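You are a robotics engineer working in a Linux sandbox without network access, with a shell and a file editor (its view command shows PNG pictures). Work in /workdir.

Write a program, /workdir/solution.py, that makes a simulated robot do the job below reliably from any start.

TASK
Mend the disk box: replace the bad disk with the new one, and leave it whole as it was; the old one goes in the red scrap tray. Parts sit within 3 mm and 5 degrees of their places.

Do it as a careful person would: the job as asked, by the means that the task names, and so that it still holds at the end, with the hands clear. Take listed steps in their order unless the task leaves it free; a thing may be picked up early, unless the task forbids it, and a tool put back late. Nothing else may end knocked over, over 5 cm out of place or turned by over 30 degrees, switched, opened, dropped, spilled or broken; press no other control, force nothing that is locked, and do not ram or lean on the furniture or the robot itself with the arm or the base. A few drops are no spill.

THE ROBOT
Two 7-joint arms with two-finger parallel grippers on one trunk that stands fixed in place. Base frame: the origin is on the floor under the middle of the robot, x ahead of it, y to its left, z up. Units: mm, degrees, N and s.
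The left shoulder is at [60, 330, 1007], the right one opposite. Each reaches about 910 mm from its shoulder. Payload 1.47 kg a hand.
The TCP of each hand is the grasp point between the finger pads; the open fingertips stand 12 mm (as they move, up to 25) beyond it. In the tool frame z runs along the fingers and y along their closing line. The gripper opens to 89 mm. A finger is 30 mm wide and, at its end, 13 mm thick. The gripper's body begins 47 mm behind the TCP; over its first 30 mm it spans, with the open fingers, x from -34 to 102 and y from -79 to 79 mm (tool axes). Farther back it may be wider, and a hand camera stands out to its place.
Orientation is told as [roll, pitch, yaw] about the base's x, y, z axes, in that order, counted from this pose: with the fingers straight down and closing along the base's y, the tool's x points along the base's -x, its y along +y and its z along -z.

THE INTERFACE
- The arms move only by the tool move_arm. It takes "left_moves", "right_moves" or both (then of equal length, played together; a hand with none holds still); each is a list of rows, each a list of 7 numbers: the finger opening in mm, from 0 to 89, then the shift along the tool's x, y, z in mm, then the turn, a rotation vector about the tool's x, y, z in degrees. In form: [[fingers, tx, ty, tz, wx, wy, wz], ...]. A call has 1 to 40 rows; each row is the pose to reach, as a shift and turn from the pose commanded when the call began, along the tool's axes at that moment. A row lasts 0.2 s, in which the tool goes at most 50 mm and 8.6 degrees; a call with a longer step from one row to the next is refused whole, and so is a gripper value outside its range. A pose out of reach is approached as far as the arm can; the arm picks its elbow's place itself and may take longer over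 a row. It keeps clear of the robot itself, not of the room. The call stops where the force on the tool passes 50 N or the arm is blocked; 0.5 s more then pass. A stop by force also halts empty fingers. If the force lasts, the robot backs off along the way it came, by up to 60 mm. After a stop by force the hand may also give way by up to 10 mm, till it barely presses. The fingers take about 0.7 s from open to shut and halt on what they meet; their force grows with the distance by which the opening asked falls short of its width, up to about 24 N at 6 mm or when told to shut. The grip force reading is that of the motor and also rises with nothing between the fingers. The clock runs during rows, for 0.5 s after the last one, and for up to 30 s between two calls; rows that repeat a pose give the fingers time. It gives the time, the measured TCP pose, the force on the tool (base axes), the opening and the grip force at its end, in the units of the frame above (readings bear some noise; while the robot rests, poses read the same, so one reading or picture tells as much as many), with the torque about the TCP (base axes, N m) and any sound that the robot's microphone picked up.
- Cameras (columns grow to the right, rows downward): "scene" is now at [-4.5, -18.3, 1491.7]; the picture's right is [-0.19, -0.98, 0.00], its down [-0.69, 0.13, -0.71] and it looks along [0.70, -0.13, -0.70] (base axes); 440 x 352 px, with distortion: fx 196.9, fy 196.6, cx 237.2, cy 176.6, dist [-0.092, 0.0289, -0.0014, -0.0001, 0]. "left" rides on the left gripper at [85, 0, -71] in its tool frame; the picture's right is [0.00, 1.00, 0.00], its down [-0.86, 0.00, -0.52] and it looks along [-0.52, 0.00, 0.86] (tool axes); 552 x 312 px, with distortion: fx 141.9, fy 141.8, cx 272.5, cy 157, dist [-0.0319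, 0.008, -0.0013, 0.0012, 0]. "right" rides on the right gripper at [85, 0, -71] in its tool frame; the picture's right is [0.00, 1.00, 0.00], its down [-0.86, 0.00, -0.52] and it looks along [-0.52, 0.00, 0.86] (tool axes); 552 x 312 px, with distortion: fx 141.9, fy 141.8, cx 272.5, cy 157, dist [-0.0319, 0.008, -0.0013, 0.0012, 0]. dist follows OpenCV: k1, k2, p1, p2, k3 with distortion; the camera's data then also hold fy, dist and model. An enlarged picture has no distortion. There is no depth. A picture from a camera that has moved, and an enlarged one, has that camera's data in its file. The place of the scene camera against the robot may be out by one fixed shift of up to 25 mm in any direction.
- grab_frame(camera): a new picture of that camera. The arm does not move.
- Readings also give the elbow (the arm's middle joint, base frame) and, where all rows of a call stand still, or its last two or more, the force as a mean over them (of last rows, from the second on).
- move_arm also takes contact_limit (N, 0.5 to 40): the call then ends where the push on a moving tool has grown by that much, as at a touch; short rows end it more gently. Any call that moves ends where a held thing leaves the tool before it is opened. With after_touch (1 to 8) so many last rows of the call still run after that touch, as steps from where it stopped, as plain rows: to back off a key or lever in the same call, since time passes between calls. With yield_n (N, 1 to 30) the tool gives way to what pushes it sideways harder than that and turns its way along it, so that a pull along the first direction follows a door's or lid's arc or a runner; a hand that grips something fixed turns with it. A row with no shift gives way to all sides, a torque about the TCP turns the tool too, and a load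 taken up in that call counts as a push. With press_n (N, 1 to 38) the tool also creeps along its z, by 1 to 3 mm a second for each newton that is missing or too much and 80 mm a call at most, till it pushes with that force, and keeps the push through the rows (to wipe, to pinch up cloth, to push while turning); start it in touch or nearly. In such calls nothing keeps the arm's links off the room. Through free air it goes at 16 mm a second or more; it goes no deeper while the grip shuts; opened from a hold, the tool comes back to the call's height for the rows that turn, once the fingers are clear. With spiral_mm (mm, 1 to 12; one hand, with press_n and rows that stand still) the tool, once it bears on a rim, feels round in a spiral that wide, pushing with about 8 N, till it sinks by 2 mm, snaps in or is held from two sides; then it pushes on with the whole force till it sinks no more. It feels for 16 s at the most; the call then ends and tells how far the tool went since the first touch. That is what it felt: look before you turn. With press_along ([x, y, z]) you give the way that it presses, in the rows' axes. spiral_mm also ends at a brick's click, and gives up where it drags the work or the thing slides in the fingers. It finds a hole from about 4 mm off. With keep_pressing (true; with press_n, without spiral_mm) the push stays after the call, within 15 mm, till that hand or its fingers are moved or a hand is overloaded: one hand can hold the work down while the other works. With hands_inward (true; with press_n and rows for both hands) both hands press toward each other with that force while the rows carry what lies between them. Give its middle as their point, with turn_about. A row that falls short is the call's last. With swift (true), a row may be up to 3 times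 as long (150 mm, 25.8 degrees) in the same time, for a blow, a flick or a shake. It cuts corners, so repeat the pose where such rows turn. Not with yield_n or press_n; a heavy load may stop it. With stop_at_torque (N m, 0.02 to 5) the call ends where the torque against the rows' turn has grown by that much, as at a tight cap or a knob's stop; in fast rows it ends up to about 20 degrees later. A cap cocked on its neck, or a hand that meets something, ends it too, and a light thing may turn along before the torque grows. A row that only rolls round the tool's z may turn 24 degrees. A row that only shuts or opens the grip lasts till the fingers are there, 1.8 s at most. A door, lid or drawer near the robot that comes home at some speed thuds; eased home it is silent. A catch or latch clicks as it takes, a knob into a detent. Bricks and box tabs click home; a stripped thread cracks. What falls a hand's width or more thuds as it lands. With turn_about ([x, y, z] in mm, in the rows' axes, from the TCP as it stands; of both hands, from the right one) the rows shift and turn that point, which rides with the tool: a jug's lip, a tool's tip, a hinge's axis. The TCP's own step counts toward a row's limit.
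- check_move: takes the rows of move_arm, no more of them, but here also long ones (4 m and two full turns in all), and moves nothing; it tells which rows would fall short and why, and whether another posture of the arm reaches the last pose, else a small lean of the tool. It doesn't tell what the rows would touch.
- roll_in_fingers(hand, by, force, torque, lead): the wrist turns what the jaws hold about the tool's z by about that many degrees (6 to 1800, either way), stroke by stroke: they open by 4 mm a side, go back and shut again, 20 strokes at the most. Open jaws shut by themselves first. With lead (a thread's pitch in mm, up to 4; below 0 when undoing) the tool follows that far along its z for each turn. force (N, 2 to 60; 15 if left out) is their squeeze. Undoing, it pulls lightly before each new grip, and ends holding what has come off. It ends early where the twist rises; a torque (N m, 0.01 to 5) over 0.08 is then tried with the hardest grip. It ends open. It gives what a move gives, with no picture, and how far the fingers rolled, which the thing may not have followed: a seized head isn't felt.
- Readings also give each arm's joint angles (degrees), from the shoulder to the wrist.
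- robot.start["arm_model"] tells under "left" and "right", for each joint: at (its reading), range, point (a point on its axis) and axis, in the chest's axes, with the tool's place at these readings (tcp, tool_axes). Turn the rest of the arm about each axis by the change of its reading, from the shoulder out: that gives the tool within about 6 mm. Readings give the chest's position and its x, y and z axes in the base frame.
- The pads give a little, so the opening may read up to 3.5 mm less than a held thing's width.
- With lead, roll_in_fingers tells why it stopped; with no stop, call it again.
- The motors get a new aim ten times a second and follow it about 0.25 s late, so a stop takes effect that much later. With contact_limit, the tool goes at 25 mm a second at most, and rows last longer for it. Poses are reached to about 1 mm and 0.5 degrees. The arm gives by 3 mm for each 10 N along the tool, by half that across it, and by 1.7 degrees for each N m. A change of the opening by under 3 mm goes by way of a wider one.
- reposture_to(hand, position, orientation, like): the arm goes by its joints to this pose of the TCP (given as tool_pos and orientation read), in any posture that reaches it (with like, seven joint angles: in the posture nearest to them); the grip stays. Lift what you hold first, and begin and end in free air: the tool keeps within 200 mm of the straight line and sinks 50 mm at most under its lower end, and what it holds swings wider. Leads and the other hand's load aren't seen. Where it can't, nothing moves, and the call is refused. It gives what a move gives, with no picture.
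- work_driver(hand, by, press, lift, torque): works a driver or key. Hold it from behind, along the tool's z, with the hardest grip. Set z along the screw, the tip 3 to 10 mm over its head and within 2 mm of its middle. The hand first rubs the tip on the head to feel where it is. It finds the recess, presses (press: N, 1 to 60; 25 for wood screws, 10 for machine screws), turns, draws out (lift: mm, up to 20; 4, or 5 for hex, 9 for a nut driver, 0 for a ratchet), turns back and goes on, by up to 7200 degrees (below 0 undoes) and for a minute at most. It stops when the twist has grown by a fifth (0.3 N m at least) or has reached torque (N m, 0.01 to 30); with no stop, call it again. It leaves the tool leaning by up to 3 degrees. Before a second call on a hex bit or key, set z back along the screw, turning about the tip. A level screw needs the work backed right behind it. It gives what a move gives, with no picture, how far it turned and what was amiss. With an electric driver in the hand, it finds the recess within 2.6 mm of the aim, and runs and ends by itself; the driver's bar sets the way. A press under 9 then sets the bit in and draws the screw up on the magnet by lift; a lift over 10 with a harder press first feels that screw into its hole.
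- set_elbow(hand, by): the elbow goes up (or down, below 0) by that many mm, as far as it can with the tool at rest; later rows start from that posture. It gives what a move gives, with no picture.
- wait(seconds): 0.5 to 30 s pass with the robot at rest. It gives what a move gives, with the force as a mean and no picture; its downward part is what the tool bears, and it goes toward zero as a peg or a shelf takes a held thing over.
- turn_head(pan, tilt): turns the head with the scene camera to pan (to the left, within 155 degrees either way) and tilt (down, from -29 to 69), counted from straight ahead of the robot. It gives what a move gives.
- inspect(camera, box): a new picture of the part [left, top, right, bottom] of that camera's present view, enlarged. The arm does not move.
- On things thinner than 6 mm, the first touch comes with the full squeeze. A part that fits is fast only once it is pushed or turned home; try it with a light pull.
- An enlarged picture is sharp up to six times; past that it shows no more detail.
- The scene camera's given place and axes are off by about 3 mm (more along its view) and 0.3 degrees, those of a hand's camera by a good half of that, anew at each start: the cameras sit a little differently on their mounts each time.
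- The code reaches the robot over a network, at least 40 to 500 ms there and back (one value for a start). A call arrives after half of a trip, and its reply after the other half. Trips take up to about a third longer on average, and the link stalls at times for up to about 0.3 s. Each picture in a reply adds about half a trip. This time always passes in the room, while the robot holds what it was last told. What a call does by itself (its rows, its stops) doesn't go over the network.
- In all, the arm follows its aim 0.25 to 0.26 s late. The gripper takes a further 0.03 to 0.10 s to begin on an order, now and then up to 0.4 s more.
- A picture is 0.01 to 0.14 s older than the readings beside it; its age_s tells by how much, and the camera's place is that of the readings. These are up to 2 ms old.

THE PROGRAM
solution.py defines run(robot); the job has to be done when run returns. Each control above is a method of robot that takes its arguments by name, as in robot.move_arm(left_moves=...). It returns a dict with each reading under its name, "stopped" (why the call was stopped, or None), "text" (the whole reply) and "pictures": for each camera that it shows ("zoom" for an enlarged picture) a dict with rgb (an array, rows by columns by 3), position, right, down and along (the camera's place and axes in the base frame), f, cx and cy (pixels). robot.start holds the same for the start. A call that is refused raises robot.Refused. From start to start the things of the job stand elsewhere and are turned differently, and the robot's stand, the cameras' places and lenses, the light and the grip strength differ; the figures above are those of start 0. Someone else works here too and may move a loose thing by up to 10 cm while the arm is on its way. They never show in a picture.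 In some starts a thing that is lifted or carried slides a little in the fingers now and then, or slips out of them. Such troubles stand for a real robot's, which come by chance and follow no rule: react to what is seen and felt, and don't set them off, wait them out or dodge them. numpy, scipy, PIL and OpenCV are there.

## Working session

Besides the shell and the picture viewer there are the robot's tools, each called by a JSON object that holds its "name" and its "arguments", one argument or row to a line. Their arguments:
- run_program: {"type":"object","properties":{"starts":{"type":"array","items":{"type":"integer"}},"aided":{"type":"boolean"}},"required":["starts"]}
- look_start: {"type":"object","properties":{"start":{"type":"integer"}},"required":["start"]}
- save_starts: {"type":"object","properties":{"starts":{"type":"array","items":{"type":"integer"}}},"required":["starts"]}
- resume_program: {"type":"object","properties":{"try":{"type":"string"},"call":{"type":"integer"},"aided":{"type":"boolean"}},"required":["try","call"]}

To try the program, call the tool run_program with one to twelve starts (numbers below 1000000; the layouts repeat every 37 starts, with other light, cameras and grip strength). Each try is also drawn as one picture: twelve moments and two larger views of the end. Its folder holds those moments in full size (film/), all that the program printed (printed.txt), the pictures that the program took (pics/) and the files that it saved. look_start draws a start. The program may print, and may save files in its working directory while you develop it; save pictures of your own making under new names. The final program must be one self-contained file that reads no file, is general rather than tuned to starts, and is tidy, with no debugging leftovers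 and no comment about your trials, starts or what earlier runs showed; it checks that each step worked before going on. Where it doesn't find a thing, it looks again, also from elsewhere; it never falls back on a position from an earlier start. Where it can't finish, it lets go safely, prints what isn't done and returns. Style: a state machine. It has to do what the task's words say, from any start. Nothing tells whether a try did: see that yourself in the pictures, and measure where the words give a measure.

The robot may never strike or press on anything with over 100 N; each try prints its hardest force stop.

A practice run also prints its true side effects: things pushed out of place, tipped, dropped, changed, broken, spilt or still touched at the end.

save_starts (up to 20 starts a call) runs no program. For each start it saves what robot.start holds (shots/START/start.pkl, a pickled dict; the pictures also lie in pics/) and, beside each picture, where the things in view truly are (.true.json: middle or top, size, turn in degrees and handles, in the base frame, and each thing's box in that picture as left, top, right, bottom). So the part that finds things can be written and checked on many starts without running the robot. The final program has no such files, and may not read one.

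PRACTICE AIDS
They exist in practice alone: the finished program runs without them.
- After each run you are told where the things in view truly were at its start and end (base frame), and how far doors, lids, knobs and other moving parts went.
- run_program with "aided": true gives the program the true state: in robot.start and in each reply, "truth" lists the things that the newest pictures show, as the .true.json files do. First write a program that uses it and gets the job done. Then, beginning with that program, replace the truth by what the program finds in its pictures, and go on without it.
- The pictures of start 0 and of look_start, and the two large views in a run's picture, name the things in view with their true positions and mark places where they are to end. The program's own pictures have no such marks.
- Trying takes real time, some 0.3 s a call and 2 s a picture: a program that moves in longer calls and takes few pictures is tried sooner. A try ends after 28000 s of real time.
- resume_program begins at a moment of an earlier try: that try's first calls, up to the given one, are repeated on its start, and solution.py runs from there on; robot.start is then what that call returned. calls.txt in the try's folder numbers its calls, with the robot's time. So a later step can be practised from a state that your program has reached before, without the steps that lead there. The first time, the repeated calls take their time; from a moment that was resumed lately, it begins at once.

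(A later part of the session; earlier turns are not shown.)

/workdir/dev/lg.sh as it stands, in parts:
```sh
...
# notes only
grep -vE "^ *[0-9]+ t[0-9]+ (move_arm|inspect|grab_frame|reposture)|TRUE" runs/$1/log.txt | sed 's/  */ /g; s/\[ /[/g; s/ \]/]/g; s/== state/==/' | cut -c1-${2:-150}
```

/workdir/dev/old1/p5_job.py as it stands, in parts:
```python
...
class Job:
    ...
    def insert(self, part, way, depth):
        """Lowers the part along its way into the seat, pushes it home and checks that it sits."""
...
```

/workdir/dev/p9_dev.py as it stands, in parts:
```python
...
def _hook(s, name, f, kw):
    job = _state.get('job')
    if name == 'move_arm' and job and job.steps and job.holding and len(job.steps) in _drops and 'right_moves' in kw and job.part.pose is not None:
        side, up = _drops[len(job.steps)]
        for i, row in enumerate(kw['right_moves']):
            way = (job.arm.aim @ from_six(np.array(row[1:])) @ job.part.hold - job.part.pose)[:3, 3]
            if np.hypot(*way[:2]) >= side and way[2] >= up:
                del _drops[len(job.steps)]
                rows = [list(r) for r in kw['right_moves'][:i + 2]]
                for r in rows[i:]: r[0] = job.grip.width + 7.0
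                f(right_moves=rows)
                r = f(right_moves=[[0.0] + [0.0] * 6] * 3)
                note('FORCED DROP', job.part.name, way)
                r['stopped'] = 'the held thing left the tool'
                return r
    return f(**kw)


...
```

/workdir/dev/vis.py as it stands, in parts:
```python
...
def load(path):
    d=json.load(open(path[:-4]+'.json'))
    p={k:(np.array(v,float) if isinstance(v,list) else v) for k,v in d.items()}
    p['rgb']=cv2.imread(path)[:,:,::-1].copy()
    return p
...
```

{"name": "run_program", "arguments": {
  "starts": [185,186,187,188,189,190,191,192,193,194,195,196],
  "aided": true
}}

```text
start 185: the program ran to its end; ended at 185 s after 86 calls; force stops 0; side effects: none; picture: runs/019_start185/film.png
truly, at the start (base frame, mm): new disk middle [725.0, -315.0, 818.0], turned -90.0 degrees; disk box lid middle [675.0, -180.0, 897.0], turned -90.0 degrees; scrap tray top [665.0, -22.0, 744.0], turned -90.0 degrees
truly, at the end (base frame, mm): good disk middle [675.0, -156.0, 826.0], turned -90.0 degrees; new disk middle [732.0, -318.0, 832.0], turned -90.0 degrees; orange clamp bar middle [675.0, -180.0, 889.0], turned -90.0 degrees; disk box lid middle [571.0, -390.0, 778.0], turned -89.0 degrees; bad disk middle [675.0, -204.0, 826.0], turned -90.0 degrees; scrap tray top [665.0, -22.0, 744.0], turned -90.0 degrees; disk box middle [675.0, -180.0, 806.0], turned -90.0 degrees

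start 186: the program ran to its end; ended at 227 s after 110 calls; force stops 0; side effects: none; picture: runs/019_start186/film.png
truly, at the start (base frame, mm): new disk middle [775.0, -365.0, 818.0], turned -90.0 degrees; disk box lid middle [725.0, -230.0, 897.0], turned -90.0 degrees; scrap tray top [715.0, -72.0, 744.0], turned -90.0 degrees
truly, at the end (base frame, mm): good disk middle [725.0, -206.0, 826.0], turned -90.0 degrees; new disk middle [835.0, -384.0, 854.0], turned -90.0 degrees; orange clamp bar middle [725.0, -230.0, 889.0], turned -90.0 degrees; disk box lid middle [614.0, -437.0, 778.0], turned -91.0 degrees; bad disk middle [725.0, -254.0, 826.0], turned -90.0 degrees; scrap tray top [715.0, -72.0, 744.0], turned -90.0 degrees; disk box middle [725.0, -230.0, 806.0], turned -90.0 degrees

start 187: the program ran to its end; ended at 224 s after 117 calls; force stops 0; side effects: nas lid on the floor; picture: runs/019_start187/film.png
truly, at the start (base frame, mm): new disk middle [725.0, -365.0, 818.0], turned -90.0 degrees; disk box lid middle [675.0, -230.0, 897.0], turned -90.0 degrees; scrap tray top [665.0, -72.0, 744.0], turned -90.0 degrees; green lead middle [625.0, 58.0, 743.0]; red scrap tray middle [665.0, -72.0, 760.0], turned -90.0 degrees; yellow lead middle [625.0, 150.0, 743.0]
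truly, at the end (base frame, mm): good disk middle [675.0, -206.0, 826.0], turned -90.0 degrees; new disk middle [784.0, -391.0, 854.0], turned -90.0 degrees; orange clamp bar middle [675.0, -230.0, 889.0], turned -90.0 degrees; disk box lid middle [109.0, -692.0, 38.0], turned -85.0 degrees; bad disk middle [675.0, -254.0, 826.0], turned -90.0 degrees; scrap tray top [665.0, -72.0, 744.0], turned -90.0 degrees; disk box middle [675.0, -230.0, 806.0], turned -90.0 degrees

start 188: the program ran to its end; ended at 203 s after 115 calls; force stops 0; side effects: none; picture: runs/019_start188/film.png
truly, at the start (base frame, mm): new disk middle [725.0, -315.0, 818.0], turned -90.0 degrees; disk box lid middle [675.0, -180.0, 897.0], turned -90.0 degrees; scrap tray top [665.0, -22.0, 744.0], turned -90.0 degrees; disk box middle [675.0, -180.0, 806.0], turned -90.0 degrees; green lead middle [625.0, 108.0, 743.0]; red scrap tray middle [665.0, -22.0, 760.0], turned -90.0 degrees; yellow lead middle [625.0, 200.0, 743.0]
truly, at the end (base frame, mm): good disk middle [675.0, -156.0, 826.0], turned -90.0 degrees; new disk middle [735.0, -315.0, 831.0], turned -90.0 degrees; orange clamp bar middle [675.0, -180.0, 889.0], turned -90.0 degrees; disk box lid middle [417.0, -592.0, 42.0], turned -144.0 degrees; bad disk middle [675.0, -204.0, 826.0], turned -90.0 degrees; scrap tray top [665.0, -22.0, 744.0], turned -90.0 degrees; disk box middle [675.0, -180.0, 806.0], turned -90.0 degrees

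start 189: the program ran to its end; ended at 186 s after 101 calls; force stops 0; side effects: none; picture: runs/019_start189/film.png
truly, at the start (base frame, mm): new disk middle [725.0, -315.0, 818.0], turned -90.0 degrees; disk box lid middle [675.0, -180.0, 897.0], turned -90.0 degrees; scrap tray top [665.0, -22.0, 744.0], turned -90.0 degrees
truly, at the end (base frame, mm): good disk middle [675.0, -156.0, 826.0], turned -90.0 degrees; new disk middle [714.0, -315.0, 832.0], turned -90.0 degrees; orange clamp bar middle [675.0, -180.0, 889.0], turned -90.0 degrees; disk box lid middle [643.0, -270.0, 852.0], turned -24.0 degrees; bad disk middle [675.0, -204.0, 826.0], turned -90.0 degrees; scrap tray top [665.0, -22.0, 744.0], turned -90.0 degrees; disk box middle [675.0, -180.0, 806.0], turned -90.0 degrees

start 190: the program ran to its end; ended at 284 s after 141 calls; force stops 0; side effects: nas lid on the floor; picture: runs/019_start190/film.png
truly, at the start (base frame, mm): new disk middle [725.0, -365.0, 818.0], turned -90.0 degrees; disk box lid middle [675.0, -230.0, 897.0], turned -90.0 degrees; scrap tray top [665.0, -72.0, 744.0], turned -90.0 degrees; green lead middle [625.0, 58.0, 743.0]; yellow lead middle [625.0, 150.0, 743.0]; disk box middle [675.0, -230.0, 806.0], turned -90.0 degrees; red scrap tray middle [665.0, -72.0, 760.0], turned -90.0 degrees
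truly, at the end (base frame, mm): good disk middle [675.0, -206.0, 826.0], turned -90.0 degrees; new disk middle [759.0, -365.0, 828.0], turned -90.0 degrees; orange clamp bar middle [675.0, -230.0, 889.0], turned -90.0 degrees; disk box lid middle [502.0, -310.0, 38.0], turned -160.0 degrees; bad disk middle [675.0, -254.0, 826.0], turned -90.0 degrees; scrap tray top [665.0, -72.0, 744.0], turned -90.0 degrees; disk box middle [675.0, -230.0, 806.0], turned -90.0 degrees

start 191: the program ran to its end; ended at 204 s after 120 calls; force stops 0; side effects: none; picture: runs/019_start191/film.png
truly, at the start (base frame, mm): new disk middle [725.0, -315.0, 818.0], turned -90.0 degrees; disk box lid middle [675.0, -180.0, 897.0], turned -90.0 degrees; scrap tray top [665.0, -22.0, 744.0], turned -90.0 degrees
truly, at the end (base frame, mm): good disk middle [675.0, -156.0, 826.0], turned -90.0 degrees; new disk middle [717.0, -319.0, 833.0], turned -90.0 degrees; orange clamp bar middle [675.0, -180.0, 889.0], turned -90.0 degrees; disk box lid middle [646.0, -265.0, 869.0], turned -26.0 degrees; bad disk middle [675.0, -204.0, 826.0], turned -90.0 degrees; scrap tray top [665.0, -22.0, 744.0], turned -90.0 degrees; disk box middle [675.0, -180.0, 806.0], turned -90.0 degrees

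start 192: the program ran to its end; ended at 186 s after 97 calls; force stops 0; side effects: none; picture: runs/019_start192/film.png
truly, at the start (base frame, mm): new disk middle [725.0, -315.0, 818.0], turned -90.0 degrees; disk box lid middle [675.0, -180.0, 897.0], turned -90.0 degrees; scrap tray top [665.0, -22.0, 744.0], turned -90.0 degrees; green lead middle [625.0, 108.0, 743.0]
truly, at the end (base frame, mm): good disk middle [675.0, -156.0, 826.0], turned -90.0 degrees; new disk middle [740.0, -315.0, 832.0], turned -90.0 degrees; orange clamp bar middle [675.0, -180.0, 889.0], turned -90.0 degrees; disk box lid middle [574.0, -322.0, 778.0], turned -90.0 degrees; bad disk middle [675.0, -204.0, 826.0], turned -90.0 degrees; scrap tray top [665.0, -22.0, 744.0], turned -90.0 degrees; disk box middle [675.0, -180.0, 806.0], turned -90.0 degrees

start 193: the program ran to its end; ended at 224 s after 113 calls; force stops 0; side effects: nas lid on the floor; picture: runs/019_start193/film.png
truly, at the start (base frame, mm): new disk middle [725.0, -315.0, 818.0], turned -90.0 degrees; disk box lid middle [675.0, -180.0, 897.0], turned -90.0 degrees; scrap tray top [665.0, -22.0, 744.0], turned -90.0 degrees; green lead middle [625.0, 108.0, 743.0]; yellow lead middle [625.0, 200.0, 743.0]; disk box middle [675.0, -180.0, 806.0], turned -90.0 degrees; red scrap tray middle [665.0, -22.0, 760.0], turned -90.0 degrees
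truly, at the end (base frame, mm): good disk middle [675.0, -156.0, 826.0], turned -90.0 degrees; new disk middle [706.0, -315.0, 820.0], turned -90.0 degrees; orange clamp bar middle [675.0, -180.0, 889.0], turned -90.0 degrees; disk box lid middle [101.0, -261.0, 59.0], turned 101.0 degrees; bad disk middle [675.0, -204.0, 826.0], turned -90.0 degrees; scrap tray top [665.0, -22.0, 744.0], turned -90.0 degrees; disk box middle [675.0, -180.0, 806.0], turned -90.0 degrees

start 194: the program ran to its end; ended at 245 s after 118 calls; force stops 0; side effects: nas lid on the floor; picture: runs/019_start194/film.png
truly, at the start (base frame, mm): new disk middle [725.0, -365.0, 818.0], turned -90.0 degrees; disk box lid middle [675.0, -230.0, 897.0], turned -90.0 degrees; scrap tray top [665.0, -72.0, 744.0], turned -90.0 degrees; disk box middle [675.0, -230.0, 806.0], turned -90.0 degrees
truly, at the end (base frame, mm): good disk middle [675.0, -206.0, 826.0], turned -90.0 degrees; new disk middle [758.0, -365.0, 833.0], turned -90.0 degrees; orange clamp bar middle [675.0, -230.0, 889.0], turned -90.0 degrees; disk box lid middle [63.0, -722.0, 38.0], turned -23.0 degrees; bad disk middle [675.0, -254.0, 826.0], turned -90.0 degrees; scrap tray top [665.0, -72.0, 744.0], turned -90.0 degrees; disk box middle [675.0, -230.0, 806.0], turned -90.0 degrees

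start 195: the program ran to its end; ended at 232 s after 116 calls; force stops 0; side effects: nas lid on the floor; picture: runs/019_start195/film.png
truly, at the start (base frame, mm): new disk middle [725.0, -415.0, 818.0], turned -90.0 degrees; disk box lid middle [675.0, -280.0, 897.0], turned -90.0 degrees; scrap tray top [665.0, -122.0, 744.0], turned -90.0 degrees; green lead middle [625.0, 8.0, 743.0]; yellow lead middle [625.0, 100.0, 743.0]; red scrap tray middle [665.0, -122.0, 760.0], turned -90.0 degrees; purple lead middle [625.0, 194.0, 743.0]; green plug middle [747.0, 28.0, 747.0], turned -90.0 degrees; green plug middle [747.0, -12.0, 747.0], turned -90.0 degrees; yellow plug middle [748.0, 78.0, 747.0], turned -90.0 degrees; disk box middle [675.0, -280.0, 806.0], turned -90.0 degrees
truly, at the end (base frame, mm): good disk middle [675.0, -256.0, 826.0], turned -90.0 degrees; new disk middle [708.0, -415.0, 831.0], turned -90.0 degrees; orange clamp bar middle [675.0, -280.0, 889.0], turned -90.0 degrees; disk box lid middle [326.0, -452.0, 38.0], turned -100.0 degrees; bad disk middle [675.0, -304.0, 826.0], turned -90.0 degrees; scrap tray top [665.0, -122.0, 744.0], turned -90.0 degrees; disk box middle [675.0, -280.0, 806.0], turned -90.0 degrees

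start 196: the program ran to its end; ended at 224 s after 119 calls; force stops 0; side effects: none; picture: runs/019_start196/film.png
truly, at the start (base frame, mm): new disk middle [725.0, -365.0, 818.0], turned -90.0 degrees; disk box lid middle [675.0, -230.0, 897.0], turned -90.0 degrees; scrap tray top [665.0, -72.0, 744.0], turned -90.0 degrees; disk box middle [675.0, -230.0, 806.0], turned -90.0 degrees; green lead middle [625.0, 58.0, 743.0]; yellow lead middle [625.0, 150.0, 743.0]
truly, at the end (base frame, mm): good disk middle [675.0, -206.0, 826.0], turned -90.0 degrees; new disk middle [725.0, -330.0, 836.0], turned -89.0 degrees; orange clamp bar middle [675.0, -230.0, 889.0], turned -90.0 degrees; disk box lid middle [557.0, -369.0, 778.0], turned -101.0 degrees; bad disk middle [675.0, -254.0, 826.0], turned -90.0 degrees; scrap tray top [665.0, -72.0, 744.0], turned -90.0 degrees; disk box middle [675.0, -230.0, 806.0], turned -90.0 degrees
```

```bash
cd /workdir; for s in $(seq 185 196); do grep -hE "FORCED|LANDED" runs/019_start$s/log.txt | sed 's/  */ /g; s/FORCED DROP//; s/LANDED [a-z]* *[a-z]*/->/; s/new disk//; s/[][()]//g' | tr '\n' ' '| sed 's/  */ /g'; echo; done; python3 - <<'E'
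import sys; sys.path.insert(0,'/workdir/dev')
import pickle,cv2,numpy as np
ims=[]
for s in (185,186,189,191,193,196):
    k=[e for e in pickle.load(open('/workdir/runs/019_start%d/kept.pkl'%s,'rb')) if e['kind']=='survey']
    e=[e for e in k if e['name']=='new disk'][-2] if s not in (189,191) else k[-2]
    im=np.asarray(e['pic']['rgb']).copy()
    cv2.putText(im,str(s),(2,14),0,.5,(255,255,0)); ims.append(cv2.resize(im,(480,272),interpolation=cv2.INTER_AREA))
cv2.imwrite('/workdir/pics/m.png',np.vstack([np.hstack(ims[i:i+3]) for i in range(0,6,3)])[:,:,::-1])
E
```

```text
 0. -0.4 94. -> 57.3 -137. 92.3, -90.00, 8 ->-103.7 -209. 38.3, -89.00, 0 
 -0. 0.2 120. -> 49.4 -134.3 78.6, -90.00, 0 0.3 0. 107.4 -> 110.4 -153.3 114.6, -90.00, 50 ->-110.6 -206.3 38.6, -91.00, 0 
 -0.5 -0.2 94. -> 49. -134.2 79.2, -90.00, 0 -0.2 -0.2 107.7 -> 109. -160.2 115.2, -90.00, 49 lid 43.8 63.4 182.4 ->-567.6 -459.3 -700.8, -85.00, 180 
 -0. -0. 64.8 -> 49. -135.8 78. , -90.00, 0 0.1 -0.1 130.7 -> 60. -135.8 91. , -90.00, 19 lid 83.7 124.5 182.7 ->-258. -411.8 -698. , -144.00, 180 
 -0.2 -0.5 79. -> 38.9 -134.4 91.4, -90.00, 23 lid 71.2 104.7 182.5 ->-33. -87.6 111.4, -24.00, 83 
 0.1 0.4 120.6 -> 50.8 -136. 78.3, -90.00, 0 -0.2 -0.4 143. -> 50.8 -135. 78.3, -90.00, 0 0. 0.3 65.1 -> 84.8 -136. 89.3, -90.00, 54 lid 43.9 64.5 182.6 ->-172.2 -80. -701.7, -160.00, 180 
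 0.5 -0.1 138.8 -> 49.6 -135.4 78.1, -90.00, 0 0. -0. 120.6 -> 41.6 -134.4 93.1, -90.00, 24 lid 73.6 104.6 182.6 ->-30.8 -82.2 129.1, -26.00, 74 
 0. -0.1 143.7 -> 65. -134.2 93.1, -90.00, 21 lid 7.9 11. 182. ->-102.2 -139.2 39.1, -90.00, 0 
 0.1 0.1 120.1 -> 48.8 -134.9 78.7, -90.00, 0 -0.1 -0.4 138.3 -> 24.8 -134.9 82.7, -91.00, 63 lid 45.2 64.5 182.5 ->-576.2 -80.9 -680.3, 102.00, 129 
 -0.1 -0.1 120. -> 49.7 -134.6 78.2, -90.00, 0 0.2 -0.6 108. -> 82.7 -134.6 93.2, -90.00, 43 lid 92.6 137. 183.1 ->-612.3 -491.6 -701.8, -23.00, 180 
 -0.2 0.1 64.5 -> 49.2 -134.6 77.7, -90.00, 0 -0.2 0.2 120.2 -> 33.2 -134.6 90.7, -90.00, 21 lid 29.7 43.8 182.7 ->-348.8 -171.6 -702.3, -100.00, 180 
 -0.1 -0.2 130.2 -> 22.9 -96.4 108.8, -90.00, 36 lid 30.1 43.7 182.6 ->-118.1 -139.4 37.8, -101.00, 0 
```

View /workdir/pics/m.png

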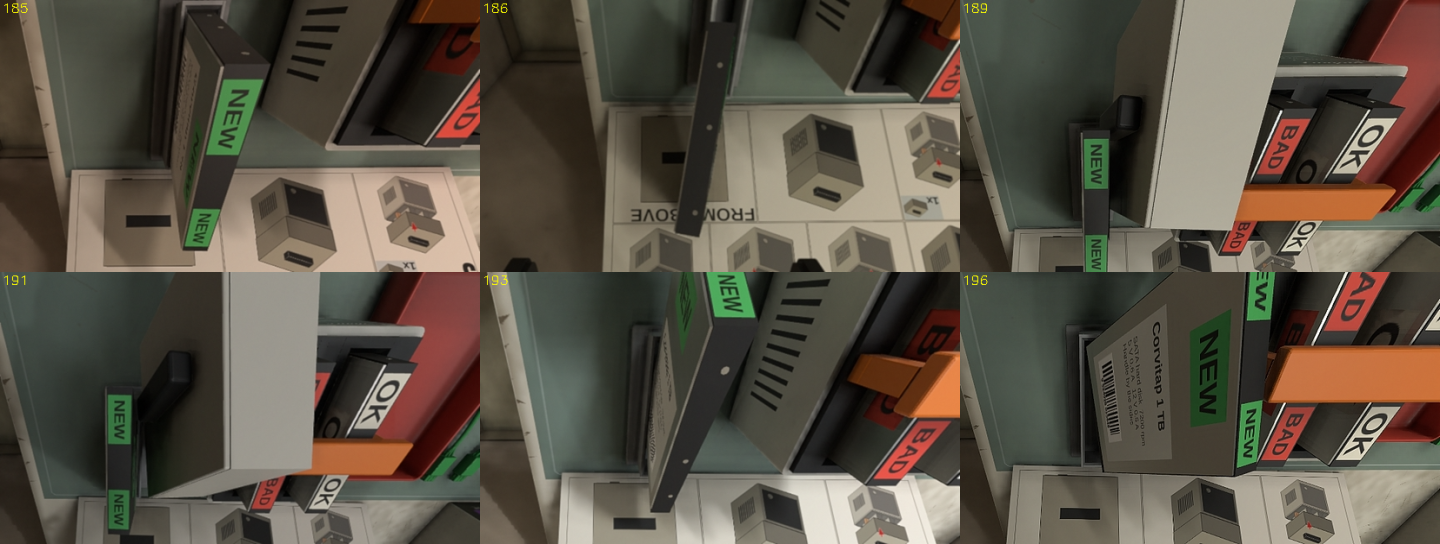

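```bash
cd /workdir/dev; ls; wc -l p*.py; cat p1_geom.py p2_vision.py
```

```text
build.py
kin.py
lg.sh
lib.py
m1.py
m2.py
mont.py
old1
p1_geom.py
p2_vision.py
p3_models.py
p4_arm.py
p5_scene.py
p6_job.py
p9_dev.py
reach.py
sum.py
t1.py
t2.py
t3.py
t4.py
tune.py
tune2.py
view.py
vis.py
x_data.py
x_data2.py
x_pull.py
x_push.py
x_tmp.py
  100 p1_geom.py
  329 p2_vision.py
   55 p3_models.py
  147 p4_arm.py
  103 p5_scene.py
  467 p6_job.py
   81 p9_dev.py
 1282 total
"""Mend the disk box: take off lid and clamp bar, scrap the bad disk, fit the new one, close up.

The right arm does the work. Its hand camera finds each part by fitting a model of the part's edges to
the pictures. Units are mm, degrees and N; a pose is a 4 x 4 matrix, in the base frame unless named otherwise.
"""
from collections import namedtuple
from contextlib import suppress
from functools import partial

import cv2
import numpy as np
from scipy.optimize import least_squares
from scipy.spatial.transform import Rotation

X, Y, Z = np.eye(3)


# ---------------------------------------------------------------- poses

def shift(x=0.0, y=0.0, z=0.0):
    pose = np.eye(4)
    pose[:3, 3] = x, y, z
    return pose


def turn(axis, degrees=1.0):
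    pose = np.eye(4)
    pose[:3, :3] = Rotation.from_rotvec(np.asarray(axis, float) * degrees, degrees=True).as_matrix()
    return pose


def from_six(six):
    return shift(*six[:3]) @ turn(six[3:])


def to_six(pose):
    return np.r_[pose[:3, 3], Rotation.from_matrix(pose[:3, :3]).as_rotvec(degrees=True)]


def inverse(pose):
    return np.linalg.inv(pose)


def apply(pose, points):
    return np.asarray(points, float) @ pose[:3, :3].T + pose[:3, 3]


def blend(start, end, part):
    """The pose that lies the given part of the way from start to end."""
    return start @ from_six(part * to_six(inverse(start) @ end))


def gap(a, b):
    """Distance and angle between two poses."""
    six = to_six(inverse(a) @ b)
    return np.linalg.norm(six[:3]), np.linalg.norm(six[3:])


def near(a, b, distance, angle):
    return bool(np.all(np.less(gap(a, b), (distance, angle))))


def heading(pose):
    """The turn of a pose about the vertical, told by its y axis."""
    return np.degrees(np.arctan2(-pose[0, 1], pose[1, 1]))


def tilt(pose):
    return np.degrees(np.arccos(np.clip(pose[2, 2], -1, 1)))


def level(pose):
    return shift(*pose[:3, 3]) @ turn(Z, heading(pose))


def spun(pose, yaw):
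    """The pose turned about the vertical through its origin."""
    return shift(*pose[:3, 3]) @ turn(Z, yaw) @ shift(*-pose[:3, 3]) @ pose


def raised(pose, height):
    return shift(z=height) @ pose


def wrap(degrees, period=360.0):
    return (degrees + period / 2) % period - period / 2


def unit(vectors):
    return vectors / np.maximum(np.linalg.norm(vectors, axis=-1, keepdims=True), 1e-9)


DOWN = turn(Y, 180)


def tool_pose(position, yaw=0.0, lean=0.0):
    """A tool pose with the fingers down, turned by yaw and leaning them away from the camera's side."""
    return shift(*position) @ turn(Z, yaw) @ turn(Y, -lean) @ DOWN


# ---------------------------------------------------------------- pictures

class View:
    """One picture with its camera. mount corrects the camera's given place; white is the colour of white."""

    def __init__(self, picture, mount=np.eye(4), white=(1.0, 1.0, 1.0)):
        self.given = shift(*picture['position'])
        axes = np.column_stack([picture[name] for name in ('right', 'down', 'along')])
        self.given[:3, :3] = Rotation.from_matrix(axes).as_matrix()
        self.mount = mount
        self.focal = np.array([picture['f'], picture.get('fy', picture['f'])])
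        self.middle = np.array([picture['cx'], picture['cy']])
        self.dist = picture.get('dist')
        self.rgb = np.asarray(picture['rgb'], np.float32) / np.asarray(white, np.float32)
        self.size = np.array(self.rgb.shape[1::-1])
        self.channels = {}
        self.picture = picture  # dev

    @property
    def pose(self):
        return self.given @ self.mount

    @property
    def eye(self):
        return self.pose[:3, 3]

    def project(self, points):
        local = apply(inverse(self.pose), points)
        depth = np.maximum(local[..., 2], 1e-3)
        x, y = np.clip(local[..., 0] / depth, -4, 4), np.clip(local[..., 1] / depth, -4, 4)
        if self.dist is not None:
            k1, k2, p1, p2, k3 = self.dist
            r2 = x * x + y * y
            gain = 1 + r2 * (k1 + r2 * (k2 + r2 * k3))
            x, y = (x * gain + 2 * p1 * x * y + p2 * (r2 + 2 * x * x),
                    y * gain + 2 * p2 * x * y + p1 * (r2 + 2 * y * y))
        return np.stack([x, y], -1) * self.focal + self.middle

    def at_height(self, pixel, height):
        """Where the ray through a pixel meets a level plane, or None."""
        flat = (np.asarray(pixel, float) - self.middle) / self.focal
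        if self.dist is not None:
            flat = cv2.undistortPoints(flat.reshape(1, 1, 2), np.eye(3), np.asarray(self.dist, float)).ravel()
        ray = self.pose[:3, :3] @ np.r_[flat, 1.0]
        reach = (height - self.eye[2]) / ray[2]
        return self.eye + reach * ray if reach > 0 else None

    def shows(self, pixels, margin=2):
        return np.all((pixels >= margin) & (pixels <= self.size - 1 - margin), axis=-1)

    def channel(self, colour):
        """A picture that is high where things have this colour, about 1 above their surroundings."""
        if colour not in self.channels:
            rgb = cv2.GaussianBlur(self.rgb, (0, 0), 0.7)
            r, g, b = np.moveaxis(rgb / np.percentile(rgb.mean(axis=2), 97), 2, 0)
            light = np.sqrt((r + g + b) / 3 + 0.02) * 2
            self.channels[colour] = {
                'dark': lambda: -light,
                'white': lambda: light,
                'pale': lambda: 2 * light + 4 * (r - g),
                'orange': lambda: 4 * np.clip(np.minimum(r - g, g - b), 0, None),
                'green': lambda: 4 * np.clip(g - np.maximum(r, b), 0, None),
                'board': lambda: np.clip(2 * (g - np.maximum(r, b)) / (g + 0.1), 0, 0.7),
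                'red': lambda: 3 * np.clip(r - g - abs(g - b), 0, None),
                'tray': lambda: np.clip(2 * (r - g - abs(g - b)) / (r + 0.15), -0.5, None),
                'mat': lambda: (g - r - abs(g - b)) / (g + 0.1),
            }[colour]().astype(np.float32)
        return self.channels[colour]

    @staticmethod
    def sample(image, pixels):
        """The image's values at an array of pixels with two leading axes."""
        return cv2.remap(image, pixels.astype(np.float32), None, cv2.INTER_LINEAR, borderMode=cv2.BORDER_REPLICATE)

    def read(self, colour, points):
        """The colour's strength at those of the points that the picture holds."""
        pixels = self.project(points)
        pixels = pixels[self.shows(pixels)]
        return self.sample(self.channel(colour), pixels[None])[0] if len(pixels) else np.zeros(0)

    def spots(self, colour, count):
        """The pixels of the strongest small patches of a colour."""
        image = self.channel(colour)
        width = int(max(9, self.focal[0] / 11)) | 1
        if colour == 'dark':
            image = cv2.morphologyEx(image, cv2.MORPH_TOPHAT, np.ones((width, width), np.uint8))
        image = cv2.GaussianBlur(image, (0, 0), width / 6)
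        rows, columns = np.nonzero(image >= cv2.dilate(image, np.ones((width, width), np.uint8)))
        order = np.argsort(-image[rows, columns])[:count]
        return [(columns[i], rows[i]) for i in order if image[rows[i], columns[i]] > 0.12]


# ---------------------------------------------------------------- models of things

# A block has no outline of its own if its colour is None, and is a flat label if one of its sides is 0.
Block = namedtuple('Block', 'middle size colour bevel', defaults=(None, 0.0))
Outline = namedtuple('Outline', 'points along outward colours')


def hidden_by(blocks, eye, points):
    """Which points are hidden from the eye by the blocks."""
    hidden = np.zeros(len(points), bool)
    rays = eye - points
    rays = np.where(abs(rays) < 1e-6, 1e-6, rays)
    for block in blocks:
        half = np.array(block.size) / 2 - 0.5 * block.bevel - 0.1
        if half.min() > 0:
            a, b = (block.middle - half - points) / rays, (block.middle + half - points) / rays
            hidden |= np.maximum(np.minimum(a, b).max(axis=1), 0) < np.minimum(np.maximum(a, b).min(axis=1), 1)
    return hidden


def block_edges(block, eye, spacing):
    """Points on the edges that bound a block as the eye sees it, with each edge's way and its outward side."""
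    middle, half = np.array(block.middle, float), np.array(block.size, float) / 2
    faces = half == 0 if half.min() == 0 else half > 0

    def facing(axis, side):
        return faces[axis] and side * (eye[axis] - middle[axis]) > half[axis] - block.bevel

    for axis in range(3):
        i, j = (axis + 1) % 3, (axis + 2) % 3
        length = half[axis] - block.bevel - 1.5
        if length <= 0:
            continue
        along = np.eye(3)[axis]
        steps = np.linspace(-length, length, max(3, int(2 * length / spacing) + 1))
        for side_i, side_j in ((1, 1), (1, -1), (-1, 1), (-1, -1)):
            seen_i, seen_j = facing(i, side_i), facing(j, side_j)
            if seen_i == seen_j:
                continue
            corner = side_i * np.eye(3)[i] + side_j * np.eye(3)[j]
            points = middle + corner * (half - block.bevel) + steps[:, None] * along
            outward = unit(np.cross(along, points - eye))
            outward *= np.sign(outward @ (corner * half))[:, None]
            yield points + block.bevel * outward, np.tile(along, (len(steps), 1)), outward


class Shape:
    """A thing made of blocks. In a search, patches of key_colour are taken to lie within spread of a key point."""

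    def __init__(self, name, blocks, key_colour=None, keys=(), spread=10.0):
        self.name, self.blocks = name, list(blocks)
        self.key_colour, self.keys, self.spread = key_colour, list(keys), spread

    def outline(self, pose, view, screens=(), spacing=3.0):
        """The edge points that the view can show, in the thing's own frame; screens are (shape, pose) pairs."""
        eye = apply(inverse(pose), view.eye)
        edges = [(*edge, [block.colour] * len(edge[0])) for block in self.blocks if block.colour
                 for edge in block_edges(block, eye, spacing)]
        if not edges:
            return Outline(*np.zeros((3, 0, 3)), np.zeros(0, str))
        points, along, outward, colours = map(np.concatenate, zip(*edges))
        keep = view.shows(view.project(apply(pose, points)), 4)
        keep &= ~hidden_by(self.blocks, eye, points + 0.5 * unit(eye - points))
        for colour in set(colours):
            alike = [block for block in self.blocks if block.colour == colour]
            keep &= (colours != colour) | ~hidden_by(alike, eye, points + 1.5 * outward + 150 * unit(points - eye))
        for shape, place in screens:
            back = inverse(place)
            keep &= ~hidden_by(shape.blocks, apply(back, view.eye), apply(back @ pose, points))
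        return Outline(points[keep], along[keep], outward[keep], colours[keep])

    def corners(self):
        signs = np.array([(x, y, z) for x in (-1, 1) for y in (-1, 1) for z in (-1, 1)])
        return np.concatenate([block.middle + signs * block.size / 2 for block in self.blocks])

    def marks(self):
        """The corners of the blocks that have an outline."""
        return Shape(self.name, [block for block in self.blocks if block.colour]).corners()

    def placed(self, x=0.0, y=0.0, z=0.0):
        return [block._replace(middle=np.add(block.middle, (x, y, z))) for block in self.blocks]


def solids(things):
    """The middles and the half edges of the solid blocks of (shape, pose) pairs."""
    rows = [(apply(pose, block.middle), (pose[:3, :3] * block.size).T / 2)
            for shape, pose in things for block in shape.blocks if min(block.size) > 0]
    return map(np.array, zip(*rows))


def clearance(things, others):
    """About the least gap between two lists of (shape, pose) pairs; below 0 where they overlap."""
    (middles, edges), (other_middles, other_edges) = solids(things), solids(others)
    a, b = np.broadcast_arrays(edges[:, None], other_edges[None])
    crossed = np.cross(a[:, :, :, None], b[:, :, None]).reshape(*a.shape[:2], 9, 3)
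    axes = unit(np.concatenate([a, b, crossed + 1e-6], axis=2))
    apart = abs(np.einsum('nmak,nmk->nma', axes, middles[:, None] - other_middles))
    spans = abs(np.einsum('nmak,nmek->nmae', axes, np.concatenate([a, b], axis=2))).sum(axis=3)
    return (apart - spans).max(axis=2).min()


# ---------------------------------------------------------------- fitting models to pictures

Fit = namedtuple('Fit', 'pose quality')


def contrast(shape, pose, view, offsets, reach, screens=()):
    """How well the shape's outline parts its colours from their surroundings, for each offset of the pose."""
    outline = shape.outline(pose, view, screens, spacing=max(3.0, 2 * reach))
    if len(outline.points) < 8:
        return np.zeros(len(offsets))
    total = np.zeros(len(offsets))
    for colour in set(outline.colours):
        points, outward = (part[outline.colours == colour] for part in (outline.points, outline.outward))
        inner, outer = (view.sample(view.channel(colour), view.project(offsets[:, None] + apply(pose, side)))
                        for side in (points - reach * outward, points + reach * outward))
        total += np.clip(inner - outer, -0.3, 0.7).sum(axis=1)
    return total / (len(outline.points) + 8)


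def grid(radius, step, a=X, b=Y):
    steps = np.arange(-np.ceil(radius / step), np.ceil(radius / step) + 1) * step
    return np.array([i * a + j * b for i in steps for j in steps])


def best_of(shape, poses, views, offsets, reach, screens=()):
    """The best match among the poses, each tried at all of the offsets."""
    best = Fit(poses[0], -np.inf)
    for pose in poses:
        scores = np.mean([contrast(shape, pose, view, offsets, reach, screens) for view in views], axis=0)
        if scores.max() > best.quality:
            best = Fit(shift(*offsets[scores.argmax()]) @ pose, scores.max())
    return best


Match = namedtuple('Match', 'view points pixels normals scale expected')


def match_edges(shape, pose, view, reach, screens):
    """For each point of the outline, the edge in the picture that lies within reach (mm) of it."""
    outline = shape.outline(pose, view, screens)
    if not len(outline.points):
        return None
    points = apply(pose, outline.points)
    pixels = view.project(points)
    normals = unit(view.project(apply(pose, outline.points + 0.5 * outline.along)) - pixels)[:, ::-1] * (1, -1)
    scale = np.sum((view.project(apply(pose, outline.points + outline.outward)) - pixels) * normals, axis=1)
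    normals, scale = normals * np.sign(scale)[:, None], abs(scale)
    span = np.maximum(reach * scale, 2.0)
    steps = np.arange(-np.ceil(span.max()) - 1, np.ceil(span.max()) + 1.1, 0.5)
    profiles = np.zeros((len(points), len(steps)))
    for colour in set(outline.colours):
        own = outline.colours == colour
        profiles[own] = view.sample(view.channel(colour), pixels[own, None] + steps[:, None] * normals[own, None])
    falls = np.zeros_like(profiles)
    falls[:, 2:-2] = profiles[:, :-4] - profiles[:, 4:]
    peaks = (falls >= np.roll(falls, 1, 1)) & (falls > np.roll(falls, -1, 1)) & (abs(steps) <= span[:, None])
    best = np.argmax(falls * peaks * np.exp(-0.7 * (steps / span[:, None]) ** 2), axis=1).clip(1, len(steps) - 2)
    before, top, after = (falls[np.arange(len(points)), best + k] for k in (-1, 0, 1))
    found = peaks[np.arange(len(points)), best] & (top > 0.09)
    offset = steps[best] + 0.25 * (before - after) / np.minimum(before - 2 * top + after, -1e-6)
    return Match(view, outline.points[found], (pixels + offset[:, None] * normals)[found], normals[found],
                 scale[found], len(points))


def misfit(match, pose):
    """How far the matched edges lie from the outline, in units of what is to be expected."""
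    apart = np.sum((match.view.project(apply(pose, match.points)) - match.pixels) * match.normals, axis=1)
    return apart / np.hypot(0.3, 0.2 * match.scale)


def fit(shape, pose, views, freedom, reach=3.0, screens=(), frame=None, mount_freedom=None):
    """Fits the shape's pose to the views.

    freedom tells how far the pose may be off along and about the axes of frame (its own if left out).
    With mount_freedom the camera's mount is fitted too, and set in the views.
    """
    frame = pose if frame is None else frame
    rest, mount = inverse(frame) @ pose, views[0].mount
    freedom = np.r_[freedom, np.zeros(6) if mount_freedom is None else mount_freedom]
    free = freedom > 0

    def place(values):
        change = np.zeros(12)
        change[free] = values * freedom[free]
        if mount_freedom is not None:
            for view in views:
                view.mount = mount @ from_six(change[6:])
        return frame @ from_six(change[:6]) @ rest

    def residuals(values):
        placed = place(values)
        errors = np.concatenate([misfit(match, placed) for match in matches])
        return np.r_[np.sign(errors) * softness * np.sqrt(np.log1p((errors / softness) ** 2)), 2 * values]

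    values = np.zeros(free.sum())
    for span, softness in ((reach, reach * 1.5), (reach * 0.6, reach), (1.2, 1.5), (0.8, 1.0)):
        matches = [match for view in views if (match := match_edges(shape, place(values), view, span, screens))]
        if sum(len(match.points) for match in matches) < 12:
            return Fit(place(values * 0), 0.0)
        values = least_squares(residuals, values, diff_step=1e-3, max_nfev=12).x
    pose = place(values)
    good = sum(np.sum(abs(misfit(match, pose)) < 2.5) for match in matches)
    return Fit(pose, good / (sum(match.expected for match in matches) + 4))


def best_first(fits):
    return sorted(fits, key=lambda found: -found.quality)


def search(shape, views, rests, yaws, allowed, rises=(0.0,), screens=(), count=3):
    """The likeliest poses of a shape in wide views.

    rests are the ways it may lie, each at its height, and rises how much higher than that it may be.
    """
    view, found = views[0], []
    spread = grid(shape.spread, 4 + shape.spread / 10)
    for pixel in view.spots(shape.key_colour, 30):
        for rest in rests:
            for key in apply(rest, shape.keys):
                points = [view.at_height(pixel, key[2] + rise) for rise in rises]
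                points = [point for point in points if point is not None and allowed(point)]
                if points:
                    point = points[len(points) // 2]
                    poses = [shift(*point) @ turn(Z, yaw) @ shift(*-key) @ rest for yaw in yaws]
                    offsets = np.concatenate([other - point + spread for other in points])
                    found.append(best_of(shape, poses, views, offsets, 4.0, screens))
    return best_first(narrow(shape, pose, views, 8, 8, screens) for pose, _ in best_first(found)[:count + 3])[:count]


def narrow(shape, pose, views, radius, angle, screens=()):
    """The best match within a radius and a turn about the vertical from a pose."""
    reach = max(1.5, np.linalg.norm(views[0].eye - pose[:3, 3]) / views[0].focal[0], radius / 25)
    poses = [spun(pose, yaw) for yaw in np.linspace(-angle, angle, 2 * int(np.ceil(angle / 2.5)) + 1)]
    return best_of(shape, poses, views, grid(radius, reach), reach, screens)
```

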